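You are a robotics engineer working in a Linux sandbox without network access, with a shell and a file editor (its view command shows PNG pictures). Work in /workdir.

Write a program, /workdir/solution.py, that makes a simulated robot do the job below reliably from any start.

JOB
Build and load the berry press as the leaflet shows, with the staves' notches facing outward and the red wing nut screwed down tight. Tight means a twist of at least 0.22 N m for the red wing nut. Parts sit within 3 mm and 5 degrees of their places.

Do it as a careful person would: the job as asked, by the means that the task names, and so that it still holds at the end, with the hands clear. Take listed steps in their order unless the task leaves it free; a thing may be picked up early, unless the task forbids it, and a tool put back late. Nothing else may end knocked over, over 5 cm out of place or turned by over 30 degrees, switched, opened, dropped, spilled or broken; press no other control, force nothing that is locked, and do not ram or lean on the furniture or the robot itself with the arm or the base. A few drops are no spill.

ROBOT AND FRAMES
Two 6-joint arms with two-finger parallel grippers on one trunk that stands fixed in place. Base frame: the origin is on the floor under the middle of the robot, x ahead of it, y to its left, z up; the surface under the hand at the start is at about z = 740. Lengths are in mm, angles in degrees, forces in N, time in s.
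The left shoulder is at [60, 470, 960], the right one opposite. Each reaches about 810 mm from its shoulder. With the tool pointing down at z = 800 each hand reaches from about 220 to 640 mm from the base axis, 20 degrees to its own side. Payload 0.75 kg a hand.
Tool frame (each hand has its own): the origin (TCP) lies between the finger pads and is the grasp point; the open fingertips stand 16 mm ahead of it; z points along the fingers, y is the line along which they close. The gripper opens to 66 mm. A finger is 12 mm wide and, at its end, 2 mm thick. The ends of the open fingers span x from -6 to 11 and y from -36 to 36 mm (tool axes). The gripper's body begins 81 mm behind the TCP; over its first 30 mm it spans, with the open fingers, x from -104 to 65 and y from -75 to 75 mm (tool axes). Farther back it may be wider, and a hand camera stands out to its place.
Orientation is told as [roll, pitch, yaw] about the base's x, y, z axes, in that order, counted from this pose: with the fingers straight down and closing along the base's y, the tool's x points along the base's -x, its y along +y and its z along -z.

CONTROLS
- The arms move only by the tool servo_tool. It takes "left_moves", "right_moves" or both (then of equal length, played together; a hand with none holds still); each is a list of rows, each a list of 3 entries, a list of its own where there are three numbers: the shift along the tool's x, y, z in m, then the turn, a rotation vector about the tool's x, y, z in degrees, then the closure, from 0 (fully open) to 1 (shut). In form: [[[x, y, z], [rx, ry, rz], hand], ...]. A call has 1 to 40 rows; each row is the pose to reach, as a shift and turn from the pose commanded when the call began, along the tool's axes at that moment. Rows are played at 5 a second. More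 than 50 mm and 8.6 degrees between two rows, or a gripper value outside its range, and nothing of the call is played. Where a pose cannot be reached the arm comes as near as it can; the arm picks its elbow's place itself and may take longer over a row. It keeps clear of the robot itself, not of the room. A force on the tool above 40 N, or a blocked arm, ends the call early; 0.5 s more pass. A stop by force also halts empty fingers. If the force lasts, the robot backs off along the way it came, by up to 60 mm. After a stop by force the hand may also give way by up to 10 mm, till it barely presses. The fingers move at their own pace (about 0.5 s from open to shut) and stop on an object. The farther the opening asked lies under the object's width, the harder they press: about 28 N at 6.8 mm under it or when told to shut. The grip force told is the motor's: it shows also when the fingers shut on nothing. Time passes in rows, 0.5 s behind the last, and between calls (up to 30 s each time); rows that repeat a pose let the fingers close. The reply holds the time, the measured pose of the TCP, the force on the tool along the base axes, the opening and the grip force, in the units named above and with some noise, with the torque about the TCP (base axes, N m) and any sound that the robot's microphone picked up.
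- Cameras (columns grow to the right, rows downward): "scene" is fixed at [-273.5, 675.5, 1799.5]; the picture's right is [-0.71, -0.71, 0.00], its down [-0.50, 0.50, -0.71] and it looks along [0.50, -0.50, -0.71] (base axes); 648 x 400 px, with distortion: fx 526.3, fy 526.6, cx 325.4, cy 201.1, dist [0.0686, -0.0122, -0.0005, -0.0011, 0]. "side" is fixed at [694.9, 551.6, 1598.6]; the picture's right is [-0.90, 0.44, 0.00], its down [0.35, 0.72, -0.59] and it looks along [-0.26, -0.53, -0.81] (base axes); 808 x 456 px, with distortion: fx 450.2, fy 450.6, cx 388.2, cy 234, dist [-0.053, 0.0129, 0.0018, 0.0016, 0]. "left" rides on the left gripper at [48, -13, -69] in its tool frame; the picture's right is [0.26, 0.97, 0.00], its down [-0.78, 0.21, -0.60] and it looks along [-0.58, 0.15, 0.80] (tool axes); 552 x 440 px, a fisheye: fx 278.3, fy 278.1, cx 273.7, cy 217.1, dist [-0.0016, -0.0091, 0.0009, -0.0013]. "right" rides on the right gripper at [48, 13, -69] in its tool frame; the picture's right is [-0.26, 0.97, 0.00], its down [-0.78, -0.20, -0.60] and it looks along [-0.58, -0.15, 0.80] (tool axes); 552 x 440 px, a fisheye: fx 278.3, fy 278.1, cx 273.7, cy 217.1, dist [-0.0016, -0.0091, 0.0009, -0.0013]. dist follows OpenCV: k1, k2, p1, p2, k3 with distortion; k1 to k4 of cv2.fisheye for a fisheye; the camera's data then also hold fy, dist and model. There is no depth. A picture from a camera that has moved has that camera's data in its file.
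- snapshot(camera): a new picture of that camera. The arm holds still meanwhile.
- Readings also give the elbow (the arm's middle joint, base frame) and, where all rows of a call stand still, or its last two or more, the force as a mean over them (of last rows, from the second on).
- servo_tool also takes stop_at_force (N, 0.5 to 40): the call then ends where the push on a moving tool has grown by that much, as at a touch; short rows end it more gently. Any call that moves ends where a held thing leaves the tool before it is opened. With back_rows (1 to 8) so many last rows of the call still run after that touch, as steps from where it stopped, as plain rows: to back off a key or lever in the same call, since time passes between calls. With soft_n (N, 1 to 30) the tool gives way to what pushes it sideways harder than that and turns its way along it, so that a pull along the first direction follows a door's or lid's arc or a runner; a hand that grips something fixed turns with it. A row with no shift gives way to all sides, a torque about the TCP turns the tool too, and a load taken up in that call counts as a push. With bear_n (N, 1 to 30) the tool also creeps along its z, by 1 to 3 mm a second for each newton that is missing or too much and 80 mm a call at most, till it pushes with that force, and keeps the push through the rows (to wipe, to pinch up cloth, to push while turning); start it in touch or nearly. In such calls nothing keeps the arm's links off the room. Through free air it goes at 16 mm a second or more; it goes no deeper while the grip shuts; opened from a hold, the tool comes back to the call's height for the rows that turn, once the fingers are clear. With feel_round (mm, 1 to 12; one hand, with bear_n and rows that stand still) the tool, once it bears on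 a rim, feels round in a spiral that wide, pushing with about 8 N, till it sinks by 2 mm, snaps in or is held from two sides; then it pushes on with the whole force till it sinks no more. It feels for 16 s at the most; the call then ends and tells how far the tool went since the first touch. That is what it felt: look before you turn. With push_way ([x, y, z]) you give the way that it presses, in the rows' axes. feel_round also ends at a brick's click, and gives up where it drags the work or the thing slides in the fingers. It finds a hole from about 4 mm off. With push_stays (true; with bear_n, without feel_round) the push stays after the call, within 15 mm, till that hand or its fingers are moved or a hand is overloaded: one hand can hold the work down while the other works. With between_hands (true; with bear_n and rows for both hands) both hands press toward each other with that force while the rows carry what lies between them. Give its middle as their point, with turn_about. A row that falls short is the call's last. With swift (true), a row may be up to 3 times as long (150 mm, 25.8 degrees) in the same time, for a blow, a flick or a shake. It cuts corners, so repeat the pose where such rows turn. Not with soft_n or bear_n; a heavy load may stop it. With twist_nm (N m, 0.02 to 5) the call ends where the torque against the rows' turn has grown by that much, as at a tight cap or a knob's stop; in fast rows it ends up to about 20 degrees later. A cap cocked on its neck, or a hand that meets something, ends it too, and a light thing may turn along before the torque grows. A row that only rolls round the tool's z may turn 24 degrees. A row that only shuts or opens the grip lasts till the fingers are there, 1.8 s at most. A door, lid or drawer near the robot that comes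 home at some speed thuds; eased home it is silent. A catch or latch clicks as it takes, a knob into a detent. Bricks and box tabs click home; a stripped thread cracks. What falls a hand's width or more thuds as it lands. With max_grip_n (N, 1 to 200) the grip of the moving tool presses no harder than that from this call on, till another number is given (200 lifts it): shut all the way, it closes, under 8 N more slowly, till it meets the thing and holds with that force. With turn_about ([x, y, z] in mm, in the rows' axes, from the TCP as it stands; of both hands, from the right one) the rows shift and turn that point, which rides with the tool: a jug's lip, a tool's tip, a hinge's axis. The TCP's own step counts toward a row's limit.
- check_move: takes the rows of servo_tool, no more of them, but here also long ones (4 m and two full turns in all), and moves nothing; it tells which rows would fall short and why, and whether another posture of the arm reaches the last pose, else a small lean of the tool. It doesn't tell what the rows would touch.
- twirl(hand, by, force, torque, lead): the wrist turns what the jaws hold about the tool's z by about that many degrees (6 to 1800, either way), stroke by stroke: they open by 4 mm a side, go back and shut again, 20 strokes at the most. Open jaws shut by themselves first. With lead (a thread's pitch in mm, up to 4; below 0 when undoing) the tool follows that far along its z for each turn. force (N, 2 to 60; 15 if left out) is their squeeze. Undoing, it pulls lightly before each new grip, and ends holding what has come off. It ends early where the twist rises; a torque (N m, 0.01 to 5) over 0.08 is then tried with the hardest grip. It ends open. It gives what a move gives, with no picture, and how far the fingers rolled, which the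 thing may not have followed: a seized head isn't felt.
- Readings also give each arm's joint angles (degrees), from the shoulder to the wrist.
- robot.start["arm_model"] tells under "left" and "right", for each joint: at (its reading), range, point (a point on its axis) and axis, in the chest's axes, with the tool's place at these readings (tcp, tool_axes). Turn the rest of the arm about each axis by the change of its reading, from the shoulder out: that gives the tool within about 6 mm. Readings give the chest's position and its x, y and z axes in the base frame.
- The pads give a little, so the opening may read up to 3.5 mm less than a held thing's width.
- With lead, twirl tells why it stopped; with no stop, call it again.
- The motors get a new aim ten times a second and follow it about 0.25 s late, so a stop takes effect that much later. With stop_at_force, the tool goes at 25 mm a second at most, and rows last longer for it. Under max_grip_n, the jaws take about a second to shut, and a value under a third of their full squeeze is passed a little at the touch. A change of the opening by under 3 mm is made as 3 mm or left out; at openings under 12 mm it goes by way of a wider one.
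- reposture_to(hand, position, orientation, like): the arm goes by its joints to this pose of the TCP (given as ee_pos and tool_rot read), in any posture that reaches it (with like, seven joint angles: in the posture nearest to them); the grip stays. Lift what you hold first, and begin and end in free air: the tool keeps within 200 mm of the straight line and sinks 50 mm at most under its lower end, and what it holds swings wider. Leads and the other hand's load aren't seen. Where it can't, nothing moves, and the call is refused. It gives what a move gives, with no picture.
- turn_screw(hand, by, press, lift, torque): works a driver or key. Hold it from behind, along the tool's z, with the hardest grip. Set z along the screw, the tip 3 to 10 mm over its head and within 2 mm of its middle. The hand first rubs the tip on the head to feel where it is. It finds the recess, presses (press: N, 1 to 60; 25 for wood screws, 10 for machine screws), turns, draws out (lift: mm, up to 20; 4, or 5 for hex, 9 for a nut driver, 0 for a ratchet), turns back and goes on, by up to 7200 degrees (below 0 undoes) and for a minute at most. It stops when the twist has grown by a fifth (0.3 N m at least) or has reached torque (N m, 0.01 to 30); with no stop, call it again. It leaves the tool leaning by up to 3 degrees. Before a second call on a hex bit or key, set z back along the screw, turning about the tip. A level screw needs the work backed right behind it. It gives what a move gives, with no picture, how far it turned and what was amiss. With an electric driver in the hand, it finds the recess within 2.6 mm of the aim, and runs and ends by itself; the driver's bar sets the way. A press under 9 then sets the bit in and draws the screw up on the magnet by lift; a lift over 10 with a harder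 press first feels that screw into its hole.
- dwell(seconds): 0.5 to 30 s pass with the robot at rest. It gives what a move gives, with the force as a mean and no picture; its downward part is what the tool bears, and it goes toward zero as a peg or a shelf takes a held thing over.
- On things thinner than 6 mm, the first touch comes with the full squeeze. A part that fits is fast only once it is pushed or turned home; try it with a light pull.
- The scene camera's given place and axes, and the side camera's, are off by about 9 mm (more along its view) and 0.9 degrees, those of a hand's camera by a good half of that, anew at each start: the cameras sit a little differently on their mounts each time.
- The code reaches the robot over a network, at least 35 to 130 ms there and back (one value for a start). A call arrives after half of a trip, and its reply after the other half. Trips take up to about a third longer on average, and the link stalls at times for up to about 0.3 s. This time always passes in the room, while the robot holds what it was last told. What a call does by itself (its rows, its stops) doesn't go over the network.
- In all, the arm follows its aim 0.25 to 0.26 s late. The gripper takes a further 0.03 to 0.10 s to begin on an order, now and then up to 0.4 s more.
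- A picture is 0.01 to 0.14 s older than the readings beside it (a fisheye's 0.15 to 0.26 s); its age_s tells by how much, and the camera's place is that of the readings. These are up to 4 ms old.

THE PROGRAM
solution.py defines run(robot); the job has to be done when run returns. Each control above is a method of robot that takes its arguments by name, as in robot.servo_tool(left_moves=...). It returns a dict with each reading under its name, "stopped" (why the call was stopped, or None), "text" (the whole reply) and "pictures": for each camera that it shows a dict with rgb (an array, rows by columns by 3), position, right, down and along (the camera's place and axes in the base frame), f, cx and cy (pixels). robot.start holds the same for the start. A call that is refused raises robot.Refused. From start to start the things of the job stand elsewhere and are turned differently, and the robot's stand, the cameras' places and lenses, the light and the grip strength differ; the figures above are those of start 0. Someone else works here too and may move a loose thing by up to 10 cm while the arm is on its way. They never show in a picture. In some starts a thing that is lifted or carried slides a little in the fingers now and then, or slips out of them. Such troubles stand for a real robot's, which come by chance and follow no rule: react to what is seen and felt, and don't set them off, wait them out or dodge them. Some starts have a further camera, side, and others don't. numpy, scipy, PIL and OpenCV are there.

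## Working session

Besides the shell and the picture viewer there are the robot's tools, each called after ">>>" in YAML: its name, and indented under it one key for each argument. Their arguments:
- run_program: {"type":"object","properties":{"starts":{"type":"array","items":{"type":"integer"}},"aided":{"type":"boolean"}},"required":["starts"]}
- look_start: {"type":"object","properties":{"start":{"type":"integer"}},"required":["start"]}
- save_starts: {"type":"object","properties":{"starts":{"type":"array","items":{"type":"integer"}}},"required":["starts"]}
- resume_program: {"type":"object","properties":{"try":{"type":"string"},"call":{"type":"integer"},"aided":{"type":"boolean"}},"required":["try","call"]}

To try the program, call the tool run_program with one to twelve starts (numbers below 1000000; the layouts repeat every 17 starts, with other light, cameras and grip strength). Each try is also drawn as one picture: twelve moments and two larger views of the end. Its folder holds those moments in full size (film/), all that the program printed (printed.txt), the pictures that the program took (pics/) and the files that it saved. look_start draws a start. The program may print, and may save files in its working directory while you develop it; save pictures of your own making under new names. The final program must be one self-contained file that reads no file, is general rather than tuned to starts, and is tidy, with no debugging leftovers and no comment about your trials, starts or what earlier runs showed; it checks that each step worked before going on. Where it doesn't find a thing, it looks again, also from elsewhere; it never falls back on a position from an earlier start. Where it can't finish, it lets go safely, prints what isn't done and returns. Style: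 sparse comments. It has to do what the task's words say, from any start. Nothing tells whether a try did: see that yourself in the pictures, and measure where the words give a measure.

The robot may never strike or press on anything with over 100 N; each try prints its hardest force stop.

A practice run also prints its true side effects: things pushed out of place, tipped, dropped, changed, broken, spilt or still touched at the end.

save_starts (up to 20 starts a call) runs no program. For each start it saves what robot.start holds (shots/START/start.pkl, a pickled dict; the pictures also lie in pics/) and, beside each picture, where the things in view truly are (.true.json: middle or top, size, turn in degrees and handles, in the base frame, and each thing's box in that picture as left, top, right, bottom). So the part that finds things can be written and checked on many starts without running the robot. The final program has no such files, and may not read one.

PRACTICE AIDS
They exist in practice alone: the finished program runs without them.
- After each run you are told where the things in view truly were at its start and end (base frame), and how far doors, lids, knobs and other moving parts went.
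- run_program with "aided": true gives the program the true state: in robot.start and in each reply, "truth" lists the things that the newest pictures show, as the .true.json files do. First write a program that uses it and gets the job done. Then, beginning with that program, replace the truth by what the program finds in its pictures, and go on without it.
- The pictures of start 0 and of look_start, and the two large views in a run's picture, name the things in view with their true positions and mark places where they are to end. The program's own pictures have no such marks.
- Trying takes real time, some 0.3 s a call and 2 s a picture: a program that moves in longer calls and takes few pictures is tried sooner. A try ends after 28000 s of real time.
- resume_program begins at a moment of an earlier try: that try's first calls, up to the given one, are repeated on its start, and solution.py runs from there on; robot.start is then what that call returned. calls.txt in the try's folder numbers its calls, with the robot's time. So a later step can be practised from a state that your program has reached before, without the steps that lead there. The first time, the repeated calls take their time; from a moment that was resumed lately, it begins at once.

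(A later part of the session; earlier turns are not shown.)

```bash
cd /workdir && ls && wc -l src/*.py && cat build.py && cat dev/harness.py
```

```text
build.py
dev
lg
pics
runs
shots
solution.py
src
start0
tmp
   88 src/10_geom.py
   36 src/15_kin.py
  137 src/18_shape.py
   38 src/20_shapes.py
   27 src/22_base.py
   73 src/24_parts.py
   48 src/30_view.py
   26 src/32_colours.py
  160 src/35_fit.py
  105 src/37_find.py
   43 src/38_calib.py
  167 src/40_arm.py
  136 src/45_plan.py
  168 src/50_bench.py
  117 src/55_planner.py
  151 src/60_hands.py
  140 src/70_job.py
 1660 total
"""build.py [final | RUN CALL] [extra.py]"""
import sys,glob,re
src=''.join(open(f).read() for f in sorted(glob.glob('/workdir/src/*.py'))); a=sys.argv[1:]
if a[:1]==['final']:
    src=''.join(l for l in src.splitlines(True) if not l.rstrip().endswith('#D'))
else:
    if a and a[-1].endswith('.py'): src+='\n'+open(a.pop()).read()
    h=open('/workdir/dev/harness.py').read()
    if a: h=h.replace('RESUME = None','RESUME = %r'%('%s/ck/%s.pkl'%(glob.glob('/workdir/runs/%s*'%a[0])[0],a[1])))
    src+=h
compile(src,'solution.py','exec'); open('/workdir/solution.py','w').write(src); print(src.count('\n'),'lines')


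# ---------------------------------------------------------------- dev harness
import pickle as _pk, time as _time, os as _os, traceback as _tb, sys as _sys
np.set_printoptions(precision=1, suppress=True, linewidth=200)
RESUME = None
_S = dict(calls=0, pics=0, t0=_time.time(), log=None, rec=None, clock=0, shows=0)
def log(*a):
    if _S['log'] is None: _S['log'] = open('log.txt', 'w')
    print('[%d %.0f]' % (_S['calls'], _S['clock']), *['%.2f' % x if isinstance(x, (float, np.floating)) else x for x in a], file=_S['log'], flush=True)
def show(view, bodies):
    _os.makedirs('ov', exist_ok=True); B = list(bodies.values()); th = solids(view, B)
    a = (255 * (view.pic['rgb'][:, :, ::-1] / 255.) ** .7).astype(np.uint8); a = cv2.resize(a, None, fx=2, fy=2, interpolation=cv2.INTER_CUBIC)
    for b in B:
        for s, at in b.parts if b.seen else ():
            t = Trace(view, s, b.placed(view) @ at, th)
            for u, r in zip(t.uv, t.rim): cv2.circle(a, tuple((((u + .5) * 2 - .5) * 16).astype(int).tolist()), 14, (0, 255, 255) if b.held else (0, 0, 255) if r else (255, 0, 255), -1, cv2.LINE_AA, 4)
    _S['shows'] += 1; cv2.imwrite('ov/%03d_%d.jpg' % (_S['calls'], _S['shows']), a[::-1, ::-1], [1, 85])
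class _Pk(_pk.Pickler):
    def persistent_id(s, o):
        if isinstance(o, _Rec): return ('robot',)
        if isinstance(o, Kind): return ('kind', [k for k, v in globals().items() if v is o][0])
        if isinstance(o, Seat): return ('seat', list(SEATS).index(o.kind), SEATS[o.kind].index(o))
    def reducer_override(s, o):
        if type(o) in (Arm, Thing): return (dict, (), None, None, iter([('__cls', type(o).__name__)] + list(o.__dict__.items())))
        return NotImplemented
def mark(b, name):
    _os.makedirs('ck', exist_ok=True); log('MARK', name, 'real %.0f' % (_time.time() - _S['t0']))
    _Pk(open('ck/%d.pkl' % _S['calls'], 'wb')).dump(b.__dict__)
def revive(b):
    _S['b'] = b
    if not RESUME: return b
    class U(_pk.Unpickler):
        def persistent_load(s, p): return b.arms['left'].robot if p[0] == 'robot' else globals()[p[1]] if p[0] == 'kind' else SEATS[list(SEATS)[p[1]]][p[2]]
    memo = {}
    def back(o):
        if id(o) in memo: return memo[id(o)]
        if isinstance(o, dict) and '__cls' in o:
            x = memo[id(o)] = object.__new__(globals()[o['__cls']]); x.__dict__.update({k: back(v) if k != 'reply' else v for k, v in o.items() if k != '__cls'}); return x
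        if isinstance(o, dict): return {k: back(v) for k, v in o.items()}
        return [back(v) for v in o] if isinstance(o, list) else o
    d = U(open(RESUME, 'rb')).load(); b.__dict__.update(back(d)); _S['calls'] = int(RESUME.split('/')[-1][:-4]); return b
class _Rec:
    def __init__(s, r): s.r, s.start, s.Refused = r, r.start, r.Refused; s.f = open('rec.pkl', 'wb'); _pk.dump({k: v for k, v in r.start.items() if k != 'pictures'}, s.f)
    def __getattr__(s, name):
        def call(**kw):
            try: out = getattr(s.r, name)(**kw)
            except s.Refused as e: log('REFUSED', name, e); _pk.dump((name, kw, None), s.f); raise
            _S['calls'] += 1; _S['clock'] = out.get('clock', _S['clock'])
            keep = dict(out)
            if out.get('pictures'): keep['pictures'] = {k: dict(p, rgb=cv2.imencode('.png', p['rgb'])[1]) for k, p in out['pictures'].items()}
            keep['call'] = _S['calls']; _pk.dump((name, kw, keep), s.f); s.f.flush()
            if name == 'snapshot' and _S.get('b'): _os.makedirs('ck', exist_ok=True); _Pk(open('ck/%d.pkl' % _S['calls'], 'wb')).dump(_S['b'].__dict__)
            if 'sound' in out['text'].lower() or 'hear' in out['text'].lower(): log('SOUND', [l for l in out['text'].split('\n') if 'sound' in l.lower() or 'hear' in l.lower()])
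            return out
        return call
_run = run
def run(robot):
    try: _run(_Rec(robot))
    except Exception: log(_tb.format_exc()); print(_tb.format_exc().split('\n')[-2][:100])
    log('END real %.0f' % (_time.time() - _S['t0']))
```

```bash
cd /workdir && cat src/40_arm.py
```

```text
# ---------------------------------------------------------------- arms

OPEN = 66.0
SAG = np.array([0, 1.05, 0.55, 0, 0, 0])
FRICTION = np.array([0.15, 0.8, 0.5, 0.18, 0.25, 0.2])
MOUNTS = {'left': motion(np.array([47.7, -12.55, -69.1, -31.169, -23.951, 72.437])),
          'right': motion(np.array([47.4, 12.55, -69.85, -25.687, -33.353, 100.797]))}
FAST, CARRY, SLOW, CREEP = (46, 8.2), (34, 7), (12, 4), (4, 2)


class Slipped(Exception):
    """A move was cut short, or a part left the fingers."""


class Arm:
    """One arm. Poses are true ones: the joints' offsets, sag and friction are allowed for here."""

    def __init__(self, robot, side):
        self.robot, self.side = robot, side
        self.mount, self.white = MOUNTS[side], np.zeros(3)
        self.offset = self.bias = self.way = np.zeros(6)
        self.sag, self.closure, self.command, self.synced = SAG, 0.0, None, False
        self.held = self.grip = None
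        self.note(robot.start)
        self.command = self.q

    def note(self, reply):
        T = np.eye(4)
        T[:3, :3] = Rotation.from_euler('xyz', reply[self.side + '_tool_rot'], degrees=True).as_matrix()
        T[:3, 3] = reply[self.side + '_ee_pos']
        self.reply, self.q = reply, joints(self.side, T @ DOWN)
        self.width, self.squeeze = reply[self.side + '_gripper_width'], reply[self.side + '_grasp_force']
        self.force = np.array(reply[self.side + '_force'])

    @property
    def tool(self):
        return forward(self.side, self.q + self.offset)

    def sync(self):
        """Makes the commanded pose a known one."""
        T = forward(self.side, self.q - SAG) @ DOWN
        try:
            self.note(self.robot.reposture_to(hand=self.side, position=T[:3, 3].tolist(),
                                              orientation=Rotation.from_matrix(T[:3, :3]).as_euler('xyz', degrees=True).tolist()))
        except self.robot.Refused:
            return
        self.command, self.synced = joints(self.side, T @ DOWN), True

    def play(self, rows, command, **options):
        self.note(self.robot.servo_tool(**{self.side + '_moves': rows}, **options))
        self.command = command
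        if self.reply['stopped']:
            log('STOPPED', self.reply['stopped'])  #D
            self.command, self.synced = self.q - SAG, False
            raise Slipped(self.reply['stopped'])

    def send(self, commands, **options):
        """Plays joint commands as rows, in as few calls as may be."""
        while commands:
            poses = [forward(self.side, q) for q in [self.command] + commands[:40]]
            n = (np.cumsum([gap(a, b)[1] for a, b in zip(poses, poses[1:])]) < 176).sum()
            steps = [offset(inv(poses[0]) @ T) for T in poses[1:n + 1]]
            self.play([[(d[:3] / 1000).tolist(), d[3:].tolist(), self.closure] for d in steps], commands[n - 1], **options)
            commands = commands[n:]

    def roll(self, angle, pace, **options):
        angles = np.linspace(0, angle, int(abs(angle) / pace) + 2)[1:]
        rows = [[[0, 0, 0], [0, 0, float(a)], self.closure] for a in angles]
        self.play(rows, self.command + [0, 0, 0, 0, 0, angle], **options)

    def rows(self, path, pace):
        """Commands, a row apart, along a path of true joint angles; friction is led by its width."""
        q, line = self.q, [self.command]
        for goal in np.asarray(path) - self.offset:
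            self.way = np.where(np.abs(goal - q) > 0.04, np.sign(goal - q), self.way)
            q = np.where(np.abs(goal - q) > 0.04, goal, q)
            end = q - self.sag + FRICTION * self.way
            line.extend(np.linspace(line[-1], end, int(np.abs(end - line[-1]).max() / 3) + 2)[1:])
        poses = [forward(self.side, q) for q in line]
        length = np.cumsum([0] + [max(np.divide(gap(a, b), pace)) + 1e-6 for a, b in zip(poses, poses[1:])])
        marks = np.linspace(0, length[-1], int(length[-1]) + 2)[1:]
        return list(np.transpose([np.interp(marks, length, column) for column in np.transpose(line)]))

    def follow(self, path, pace=SLOW, rest=2, **options):
        rows = self.rows(path, pace)
        self.send(rows + rows[-1:] * rest, **options)
        self.sag = np.clip(self.q - self.command + FRICTION * self.way, SAG - 0.6, SAG + 0.6)

    def line(self, goal, start=None):
        """Joint angles along a straight move of the tool."""
        start = self.tool if start is None else start
        d = change(start, goal)
        steps = np.linspace(0, 1, int(norm(d[:3]) / 12) + 2)[1:]
        return [joints(self.side, shifted(pose(*start[:3, 3]) @ turn(d[3:] * s) @ pose(*-start[:3, 3]) @ start, d[:3] * s))
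                for s in steps]

    def move(self, goal, pace=SLOW, **options):
        self.follow(self.line(goal), pace, **options)

    def miss(self, goal, point):
        return np.r_[apply(goal, point) - apply(self.tool, point), change(self.tool, goal)[3:]]

    def settle(self, goal, point=np.zeros(3), within=0.5):
        """Brings a point that rides with the tool to its place; the wrist, with least friction, does the last bit."""
        for _ in range(3):
            d = self.miss(goal, point)
            if norm(d[:2]) < 3.5 and abs(d[2]) < 2 and norm(d[3:5]) < 1.2:
                break
            self.move(goal)
        for _ in range(4):
            d = self.miss(goal, point)
            if norm(d[:2]) < within and abs(d[5]) < 0.8:
                break
            J = jacobian(self.side, self.q + self.offset)
            J[:3] += np.cross(np.radians(J[3:].T), self.tool[:3, :3] @ point).T
            weight = np.array([3, 3, 0.2, 0.3, 0.3, 1])
            dq = np.linalg.lstsq(J[:, 3:] * weight[:, None], d * weight, rcond=None)[0]
            self.follow([self.q + self.offset + np.r_[0, 0, 0, np.clip(dq, -2, 2)]], rest=1)
        log('settled', self.miss(goal, point))  #D

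    def ease(self):
        """Takes the strain off the joints, where the hand is."""
        self.sag, self.way = SAG, np.zeros(6)
        self.send(self.rows([self.q + self.offset], SLOW))

    def open(self, width=OPEN):
        self.held, self.closure = None, 1 - min(width, OPEN) / OPEN
        self.send([self.command] * 2)

    def close(self, force):
        self.closure = 1.0
        self.send([self.command] * 3, max_grip_n=force)

    def picture(self):
        return self.robot.snapshot(camera=self.side)['pictures'][self.side]

    def view(self, pic=None, q=None, width=None):
        q = self.q if q is None else q
        view = View(pic or self.picture(), forward(self.side, q + self.offset), self.mount, self.white,
                    fingers(width or self.width, held=True, seen=0))
        view.side, view.q = self.side, q
        return view

    def adopt(self, view):
        """Takes the tool pose that a fit has found."""
        self.offset = joints(self.side, view.tool) - view.q

    def tune_camera(self, shots):
        """The table's colour, and the camera's place as the open fingers show it."""
        grid = np.mgrid[60:500:6, 20:200:6].reshape(2, -1).T
        samples = []
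        for pic, q in shots:
            view = self.view(pic, q)
            P = view.on_level(grid, TABLE)
            u, v = grid[view.lens.inside(grid) & (P[:, 0] > 300) & (P[:, 0] < 620) & (np.abs(P[:, 1]) < 560)].T
            samples.append(np.log(pic['rgb'][v, u] + 10.0))
        self.white = np.median(np.vstack(samples), 0)
        mean = dict(shots[0][0], rgb=np.mean([pic['rgb'] for pic, _ in shots], 0))
        fits = []
        for depth in (0, -6, 6):
            view, pair = View(mean, np.eye(4), MOUNTS[self.side] @ pose(z=depth), self.white), fingers(self.width)
            fit(view, pair, (4, 4, 4, 0.35, 0.35, 0.35), reach=36)
            fits.append((min(finger.score for finger in pair), view.camera))
        self.mount = max(fits, key=lambda f: f[0])[1]
        log(self.side, 'mount', change(MOUNTS[self.side], self.mount), [round(f[0], 2) for f in fits])  #D
```

```bash
cd /workdir && cat src/10_geom.py src/15_kin.py src/18_shape.py src/20_shapes.py src/22_base.py src/24_parts.py
```

```text
from functools import lru_cache
from itertools import product

import numpy as np
import cv2
from scipy.optimize import least_squares
from scipy.spatial import ConvexHull, cKDTree
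from scipy.spatial.transform import Rotation

TABLE = 740.0
EX, EY, EZ = np.eye(3)


# ---------------------------------------------------------------- geometry

def unit(v):
    v = np.asarray(v, float)
    return v / (np.linalg.norm(v, axis=-1, keepdims=True) + 1e-12)


def norm(v):
    return float(np.linalg.norm(v))


def wrap(a, period=360.0):
    return (a + period / 2) % period - period / 2


def heading(v):
    return float(np.degrees(np.arctan2(v[1], v[0])))


def polar(angle, r=1.0, z=0.0):
    return np.array([r * np.cos(np.radians(angle)), r * np.sin(np.radians(angle)), z])


def pose(x=0.0, y=0.0, z=0.0, yaw=0.0):
    T = turn(EZ * yaw)
    T[:3, 3] = x, y, z
    return T


def turn(rotvec):
    T = np.eye(4)
    T[:3, :3] = cv2.Rodrigues(np.radians(rotvec))[0]
    return T


def motion(d):
    """Pose from a shift (mm) and a rotation vector (degrees)."""
    T = turn(d[3:])
    T[:3, 3] = d[:3]
    return T


def offset(T):
    return np.r_[T[:3, 3], Rotation.from_matrix(T[:3, :3]).as_rotvec(degrees=True)]


def inv(T):
    M = np.eye(4)
    M[:3, :3] = T[:3, :3].T
    M[:3, 3] = -T[:3, :3].T @ T[:3, 3]
    return M


def apply(T, P):
    return np.asarray(P, float) @ T[:3, :3].T + T[:3, 3]


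def shifted(T, d):
    M = T.copy()
    M[:3, 3] += d
    return M


def yaw_of(T):
    return heading(T[:3, 0])


def lean_of(T):
    return float(np.degrees(np.arccos(np.clip(T[2, 2], -1, 1))))


def gap(A, B):
    """Distance and angle between two poses."""
    d = offset(inv(A) @ B)
    return norm(d[:3]), norm(d[3:])


# ---------------------------------------------------------------- kinematics

SHOULDER = {'left': np.array([60.0, 470.0, 960.0]), 'right': np.array([60.0, -470.0, 960.0])}
DOWN = turn(EY * 180)
UPPER, FORE, HAND = np.array([59.55, 0, 300.0]), 300.0, 199.8
REACH = 590.0


def forward(side, q):
    T = pose(*SHOULDER[side], q[0]) @ turn(EY * q[1]) @ pose(*UPPER) @ turn(EY * q[2]) @ pose(z=FORE, yaw=q[3])
    return T @ turn(EY * q[4]) @ pose(z=HAND, yaw=q[5])


def wrist(side, T):
    return T[:3, 3] - HAND * T[:3, 2] - SHOULDER[side]


def joints(side, T):
    w, upper, bend = wrist(side, T), norm(UPPER), np.arctan2(UPPER[0], UPPER[2])
    elbow = np.arccos(np.clip((w @ w - upper ** 2 - FORE ** 2) / (2 * FORE * upper), -1, 1))
    lift = np.arctan2(np.hypot(w[0], w[1]), w[2]) - np.arctan2(FORE * np.sin(elbow), upper + FORE * np.cos(elbow))
    q = np.r_[heading(w), np.degrees([lift - bend, elbow + bend])]
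    M = (inv(pose(yaw=q[0]) @ turn(EY * (q[1] + q[2]))) @ T)[:3, :3]
    return np.r_[q, heading(M[:, 2]), np.degrees(np.arccos(np.clip(M[2, 2], -1, 1))), heading(M[2] * [-1, 1, 1])]


def change(A, B):
    """Shift and turn from pose A to pose B, along the base axes."""
    return np.r_[B[:3, 3] - A[:3, 3], Rotation.from_matrix(B[:3, :3] @ A[:3, :3].T).as_rotvec(degrees=True)]


def jacobian(side, q):
    T = forward(side, q)
    return np.transpose([change(T, forward(side, q + 0.01 * e)) / 0.01 for e in np.eye(6)])


# ---------------------------------------------------------------- shapes

class Shape:
    """Convex pieces and turned profiles, with points along their edges."""

    def __init__(self, colour=None):
        self.colour, self.cover = colour, self
        self.edges = np.zeros((0, 14))
        self.hulls, self.cones, self.corners, self.faces, self.skins = [], [], [], [], {}

    def add_edges(self, P, T, Na, Nb, crease, weight):
        n = len(P)
        cols = [np.broadcast_to(c, (n, 3)) for c in (P, T, Na, Nb)]
        self.edges = np.vstack([self.edges, np.c_[(*cols, np.full(n, crease), np.full(n, weight))]])

    def hull(self, points, step=4.0, weight=1.0, sharp=20.0, keep=None):
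        points = np.asarray(points, float)
        h = ConvexHull(points)
        self.hulls.append(h.equations[np.unique(h.equations.round(4), axis=0, return_index=True)[1]])
        self.corners.append(points[h.vertices])
        self.faces.extend(points[h.simplices])
        for i, tri in enumerate(h.simplices if weight else []):
            for k, j in enumerate(h.neighbors[i]):
                na, nb = h.equations[i, :3], h.equations[j, :3]
                if j < i or na @ nb > 0.9999:
                    continue
                a, b = points[np.delete(tri, k)]
                n = int(norm(b - a) / step + 0.7)
                if n and (keep is None or keep(a, b)):
                    P = a + np.outer((np.arange(n) + 0.5) / n, b - a)
                    self.add_edges(P, unit(b - a), na, nb, na @ nb < np.cos(np.radians(sharp)), weight)
        return self

    def box(self, x, y, z, at=np.eye(4), **options):
        return self.hull(apply(at, [(a, b, c) for a in x for b in y for c in z]), **options)

    def prism(self, section, x, at=np.eye(4), **options):
        """A section in y and z, drawn out along x."""
        return self.hull(apply(at, [(a, b, c) for a in x for b, c in section]), **options)

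    def lathe(self, profile, centre=(0.0, 0.0), step=4.0, weight=1.0, sharp=20.0, hide=()):
        """A closed profile of (r, z), counterclockwise, turned about an upright axis."""
        prof = np.asarray(profile, float)
        side = unit(np.roll(prof, -1, 0) - prof)
        normals = np.c_[side[:, 1], -side[:, 0]]
        for i, (r, z) in enumerate(prof):
            nxt = prof[(i + 1) % len(prof)]
            if max(r, nxt[0]) > 0:
                self.cones.append([*centre, r, z, *nxt, *normals[i], step, weight])
            if r > 0:
                n = int(2 * np.pi * r / step) + 6
                a = (np.arange(n) + 0.37 * i) * 2 * np.pi / n
                out = np.c_[np.cos(a), np.sin(a), 0 * a]
                P = out * r + [*centre, z]
                na, nb = (out * m[0] + EZ * m[1] for m in (normals[i - 1], normals[i]))
                self.corners.append(P[::max(1, n // 16)])
                if weight and i not in hide:
                    crease = normals[i - 1] @ normals[i] < np.cos(np.radians(sharp))
                    self.add_edges(P, np.cross(EZ, out), na, nb, crease, weight)
        return self

    def outline(self, eye):
        """Edge points that face the eye: place, direction, outward normal (0 at creases), weight."""
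        E = self.edges
        to_eye = unit(eye - E[:, :3])
        fa, fb = (E[:, 6:9] * to_eye).sum(1), (E[:, 9:12] * to_eye).sum(1)
        rim = fa * fb < 0
        ok = rim | ((E[:, 12] > 0) & (np.minimum(fa, fb) > 0))
        rows = [np.c_[E[:, :6], unit(E[:, 6:9] + E[:, 9:12]) * rim[:, None], E[:, 13]][ok]]
        for cx, cy, r0, z0, r1, z1, a, b, step, weight in self.cones:
            e = eye - [cx, cy, 0]
            c = (r0 - b * (e[2] - z0) / a) / np.hypot(e[0], e[1] + 1e-9) if a > 0.3 and weight else 2
            n = int(np.hypot(r1 - r0, z1 - z0) / step + 0.5)
            for s in (-1, 1) if abs(c) < 1 and n else ():
                out = polar(heading(e) + s * np.degrees(np.arccos(c)))
                p0, p1 = out * r0 + [cx, cy, z0], out * r1 + [cx, cy, z1]
                P = p0 + np.outer((np.arange(n) + 0.5) / n, p1 - p0)
                rows.append(np.c_[P, np.tile(np.r_[unit(p1 - p0), out * a + EZ * b, weight], (n, 1))])
        return np.vstack(rows)

    def hides(self, eye, P, slack=0.5):
        """Which of the points lie behind this shape as seen from the eye."""
        hidden = np.zeros(len(P), bool)
        D = P - eye
        length = np.linalg.norm(D, axis=1)
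        D = D / length[:, None]
        mid, size = self.ball()
        along = D @ (mid - eye)
        near = np.flatnonzero((norm(mid - eye) ** 2 - along ** 2 < size ** 2) & (length > along - size))
        D, end, hit = D[near], length[near] - slack, hidden[near]
        with np.errstate(divide='ignore', invalid='ignore'):
            for planes in self.hulls if len(near) else ():
                rate = D @ planes[:, :3].T
                t = -(planes[:, :3] @ eye + planes[:, 3] + 0.05) / rate
                enter, leave = np.where(rate < 0, t, 0).max(1), np.where(rate >= 0, t, 1e9).min(1)
                hit |= enter < np.minimum(leave, end)
            for cx, cy, r0, z0, r1, z1, a, b, _, _ in self.cones if len(near) else ():
                e = eye - [cx, cy, 0]
                if abs(a) < 1e-6:
                    roots = [(z0 - e[2]) / D[:, 2]]
                else:
                    k, m = r0 - b * (e[2] - z0) / a, -b * D[:, 2] / a
                    A, B = (D[:, :2] ** 2).sum(1) - m * m, D[:, :2] @ e[:2] - k * m
                    root = np.sqrt(B * B - A * (e[:2] @ e[:2] - k * k) - 1e-3)
                    roots = [(-B - root) / A, (-B + root) / A]
                for t in roots:
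                    X = e + D * t[:, None]
                    s = (np.hypot(X[:, 0], X[:, 1]) - r0) / (r1 - r0) if abs(a) < 1e-6 else (X[:, 2] - z0) / (z1 - z0)
                    hit |= (t > 0) & (t < end - slack) & (s >= 0) & (s <= 1)
        hidden[near] = hit
        return hidden

    def ball(self):
        if not hasattr(self, 'points'):
            self.points = np.vstack(self.corners)
            self.middle = (self.points.min(0) + self.points.max(0)) / 2
            self.size = np.linalg.norm(self.points - self.middle, axis=1).max() + 2
        return self.middle, self.size

    def skin(self, step):
        """Points all over the surface, about a step apart."""
        if step not in self.skins:
            P = []
            for a, b, c in self.faces:
                n = int(max(norm(a - b), norm(b - c), norm(c - a)) / step * 1.5) + 1
                u, v = np.triu_indices(n + 1)
                P.append(a + np.outer(u, b - c) / n + np.outer(v, c - a) / n)
            for cx, cy, r0, z0, r1, z1, *_ in self.cones:
                for r, z in np.linspace((r0, z0), (r1, z1), int(np.hypot(r1 - r0, z1 - z0) / step) + 2):
                    a = np.linspace(0, 2 * np.pi, int(2 * np.pi * r / step) + 2)
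                    P.append(np.c_[cx + r * np.cos(a), cy + r * np.sin(a), z + 0 * a])
            P = np.vstack(P)
            P = P[np.argsort(-np.linalg.norm(P - self.ball()[0], axis=1))]
            self.skins[step] = P[np.unique(np.floor(P / step), axis=0, return_index=True)[1]]
        return self.skins[step]


def finger_shape(side):
    def points(rows):
        return [(x, side * y, z) for x, y, z in rows]
    blade = [(8.8, 0, 16), (-0.9, 0, 16), (8.8, 2.1, 16), (-0.9, 2.1, 16),
             (20.2, 5.7, -42), (20.2, 27.8, -42), (-25.8, 6.9, -54), (-25.8, 26, -54)]
    shape = Shape('dark').hull(points(blade), step=1.5, sharp=120, keep=lambda a, b: max(a[2], b[2]) > 0)
    swollen = [(x + np.sign(x - 4), y + (1 if i % 2 * (i > 3) or i in (2, 3) else -1), z + 1) for i, (x, y, z) in enumerate(blade)]
    shape.cover = Shape().hull(points(swollen), weight=0)
    knuckle = [(21, -41), (26, -46), (28, -54), (25, -61), (20, -80), (-26, -80), (-27, -52)]
    shape.cover.hull(points([(x, y, z) for x, z in knuckle for y in (4.5, 29)]), weight=0)
    return shape


FINGERS = {side: finger_shape(side) for side in (-1, 1)}


def fingers(width, **options):
    return [Body(FINGERS[side], pose(y=side * width / 2), **options) for side in (-1, 1)]


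def hand_shape(side):
    body = Shape().box((-26, 26), (-76, 76), (-112, -76), weight=0).box((-104, -20), (-24, 24), (-140, -92), weight=0)
    return body.box((25, 68), (side * 3, side * 25), (-95, -66), weight=0).box((-35, 35), (-35, 35), (-235, -110), weight=0)


HANDS = {'left': hand_shape(-1), 'right': hand_shape(1)}


@lru_cache(None)
def hand_cloud(side, width):
    """Points on the gripper's body and its fingers, in the tool's frame."""
    clouds = [HANDS[side].skin(7)]
    for way, finger in FINGERS.items():
        tip, rest = finger.skin(2), finger.cover.skin(5)
        clouds.append(np.vstack([tip[tip[:, 2] > -25], rest[rest[:, 2] <= -25]]) + EY * way * width / 2)
    return np.vstack(clouds)


def base_shape():
    s = Shape('green').lathe([(0, 39.7), (91.6, 39.7), (93.5, 46), (97, 62), (91.5, 62), (91.5, FLOOR), (0, FLOOR)], hide=(5,), sharp=40)
    top, slant = 67.3, np.tan(np.radians(18))
    for k in range(10):
        at = pose(yaw=18 + 36 * k)
        wall = [(77.3, FLOOR), (77.3, top), (72.1, top), (70.2, 64.6), (70.2, FLOOR)]
        s.hull(apply(at, [(r, side * r * slant, z) for side in (-1, 1) for r, z in wall]), sharp=35,
               keep=lambda a, b: min(a[2], b[2]) > 60 and norm(a - b) > 20)
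        lip = [(50.6, FLOOR), (50.6, top), (54.2, top), (55.2, 65.5), (55.2, FLOOR)]
        s.hull(apply(at, [(r, y, z) for y in (-10, 10) for r, z in lip]), sharp=35, keep=lambda a, b: max(a[2], b[2]) > 60)
        wedge = [(59, 3.2, FLOOR), (59, 3.2, 64), (59.6, 2.2, top), (73.4, 7.9, FLOOR), (73.4, 7.9, 64), (73.4, 6.7, top)]
        s.hull(apply(pose(yaw=36 * k), [(r, side * y, z) for side in (-1, 1) for r, y, z in wedge]), sharp=35,
               keep=lambda a, b: min(a[2], b[2]) > 66)
    s.prism([(-9.1, FLOOR), (9.1, FLOOR), (6.4, 57.4), (-6.4, 57.4)], (-46, 46))
    leg = [(105.7, 10, 2.5), (88, 10, 2.5), (76.6, 12.8, 39.7), (50, 12.8, 39.7)]
    for a in (90, 210, 330):
        s.hull(apply(pose(yaw=a), [(r, side * y, z) for side in (-1, 1) for r, y, z in leg]), keep=lambda a, b: min(a[2], b[2]) < 30)
    return s


FLOOR, SPINDLE_TOP = 50.0, 216.0
BASE = base_shape()
SPINDLE = Shape('steel').lathe([(0, 57), (6.9, 57), (6.9, SPINDLE_TOP - 4), (3.9, SPINDLE_TOP), (0, SPINDLE_TOP)], hide=(1,))
PRESS = [(BASE, np.eye(4)), (SPINDLE, np.eye(4))]
SPOUT = Shape().box((-8, 8), (-127, -85), (15, 50), weight=0)


def arc(r, y, n):
    a = np.degrees(np.arcsin(y / r))
    return [polar(b, r)[:2] for b in np.linspace(a, 180 - a, n)]


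def stave_shape():
    trunk = [(a * x, b * y, z) for a in (-1, 1) for b in (-1, 1) for x, y, z in ((13.6, 6.2, 0), (14.5, 7, 5), (14.5, 7, 77.6))]
    tenon = [(14.5, -7, 77.6), (14.5, 1.6, 77.6), (14.5, 1.6, 90), (13.3, -1.8, 95), (13.3, -6.8, 95), (14.5, -7, 90)]
    s = Shape('oak').hull(trunk, step=2, sharp=40)
    return s.hull([(a * x, y, z) for a in (-1, 1) for x, y, z in tenon], step=2, sharp=40)


def hoop_shape(Ri=67, Ro=73, H=16, L=91.5, lw=10.2, Rc=68.5, zc=7):
    s = Shape('green').lathe([(Rc, 0), (Ro, 0), (Ro, H), (Ri, H), (Ri, zc)], sharp=50)
    for side in (-1, 1):
        s.box((side * (Ro - 1), side * L), (-lw, lw), (0, H), step=2.5)
    return s


def bag_shape(R=48.5, y0=11.5, H=62, zc=55, Rt=46, yt=12.8, zb=9.3, Rb=44.7):
    rings = ((Rb, y0 + 1, 0), (R, y0, zb), (R, y0, zc), (Rt, yt, H))
    return Shape('berry').hull([(x, y - 29.5, z) for r, flat, z in rings for x, y in arc(r, flat, 17)], step=3, sharp=80)


def board_shape(R=53, H=13.7, ky=28, kr=7.8, kb=5.8, kh=40, y0=0.3, hr=9):
    s = Shape('beech')
    outer, inner = arc(R, y0, 25), arc(hr, y0, 5)
    for k in range(4):
        s.hull([(x, y - 26.5, z) for x, y in outer[6 * k:6 * k + 7] + inner[k:k + 2] for z in (0, H)], step=3, sharp=40,
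               keep=lambda a, b: norm(a - b) < 30 or max(a[1], b[1]) < -26)
    return s.lathe([(0, H), (kb, H), (kr, kh), (0, kh)], centre=(0, ky - 26.5), step=2, hide=(1,))


def block_shape(a=12, b=28, H=36):
    return Shape('walnut').box((-a, a), (-b, b), (0, H), step=2.5)


def plate_shape(R=37.6, t=5.5, rb=15.8, H=19.5, rh=7.6):
    s = Shape('grey').lathe([(rh, t - 0.5), (R, t - 0.5), (R, t), (rb, t), (rb, H), (rh, H)], step=2.5, hide=(0,))
    return s.lathe([(rh, 0), (R - 1, 0), (R - 1, t - 1), (rh, t - 1)], weight=0)


def nut_shape(R=16.6, H=24.8, rh=6.7, L=44.5, t=5.3, z0=5.4, z1=24.4, ze=13.8, xe=33):
    s = Shape('red').lathe([(rh, 0), (R, 0), (R, H), (rh, H)], step=2.5)
    for side in (-1, 1):
        s.hull([(side * x, y, z) for y in (-t, t) for x, z in ((14, z0), (xe, z0), (L, ze), (L, z1), (14, z1))], step=2.5, sharp=50)
    return s


class Kind:
    """A kind of part, or a group of them: shape, the turn after which it looks the same, and its level as supplied."""

    def __init__(self, name, shape, period, level=TABLE, slots=(np.eye(4),)):
        self.name, self.shape, self.period, self.level = name, shape, period, level
        self.parts = [(shape, at) for at in slots]
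        corners = np.vstack([apply(at, np.vstack(shape.corners)) for at in slots])
        self.middle = (corners.min(0) + corners.max(0)) / 2
        self.radius = np.linalg.norm(corners - self.middle, axis=1).max()


BAG = Kind('pulp bag', bag_shape(), 360, TABLE + 4)
STAVE = Kind('stave', stave_shape(), 360, TABLE + 8)
HOOP = Kind('hoop', hoop_shape(), 180)
BOARD = Kind('half board', board_shape(), 360)
BLOCK = Kind('block', block_shape(), 180)
PLATE = Kind('plate', plate_shape(), 15)
NUT = Kind('wing nut', nut_shape(), 180)
BAG_PAIR = Kind('tray', BAG.shape, 180, BAG.level, [pose(yaw=a) @ pose(y=35) for a in (0, 180)])
STAVE_ROWS = Kind('rack', STAVE.shape, 360, STAVE.level, [pose(x, y) for y in (30, -30) for x in range(-88, 89, 44)])
RACK = Kind('rack', Shape().box((-117, 117), (-47, 47), (-8, 11), weight=0), 180)
TRAY = Kind('tray', Shape().box((-68, 68), (-77, 77), (-4, 12), weight=0), 180)
```

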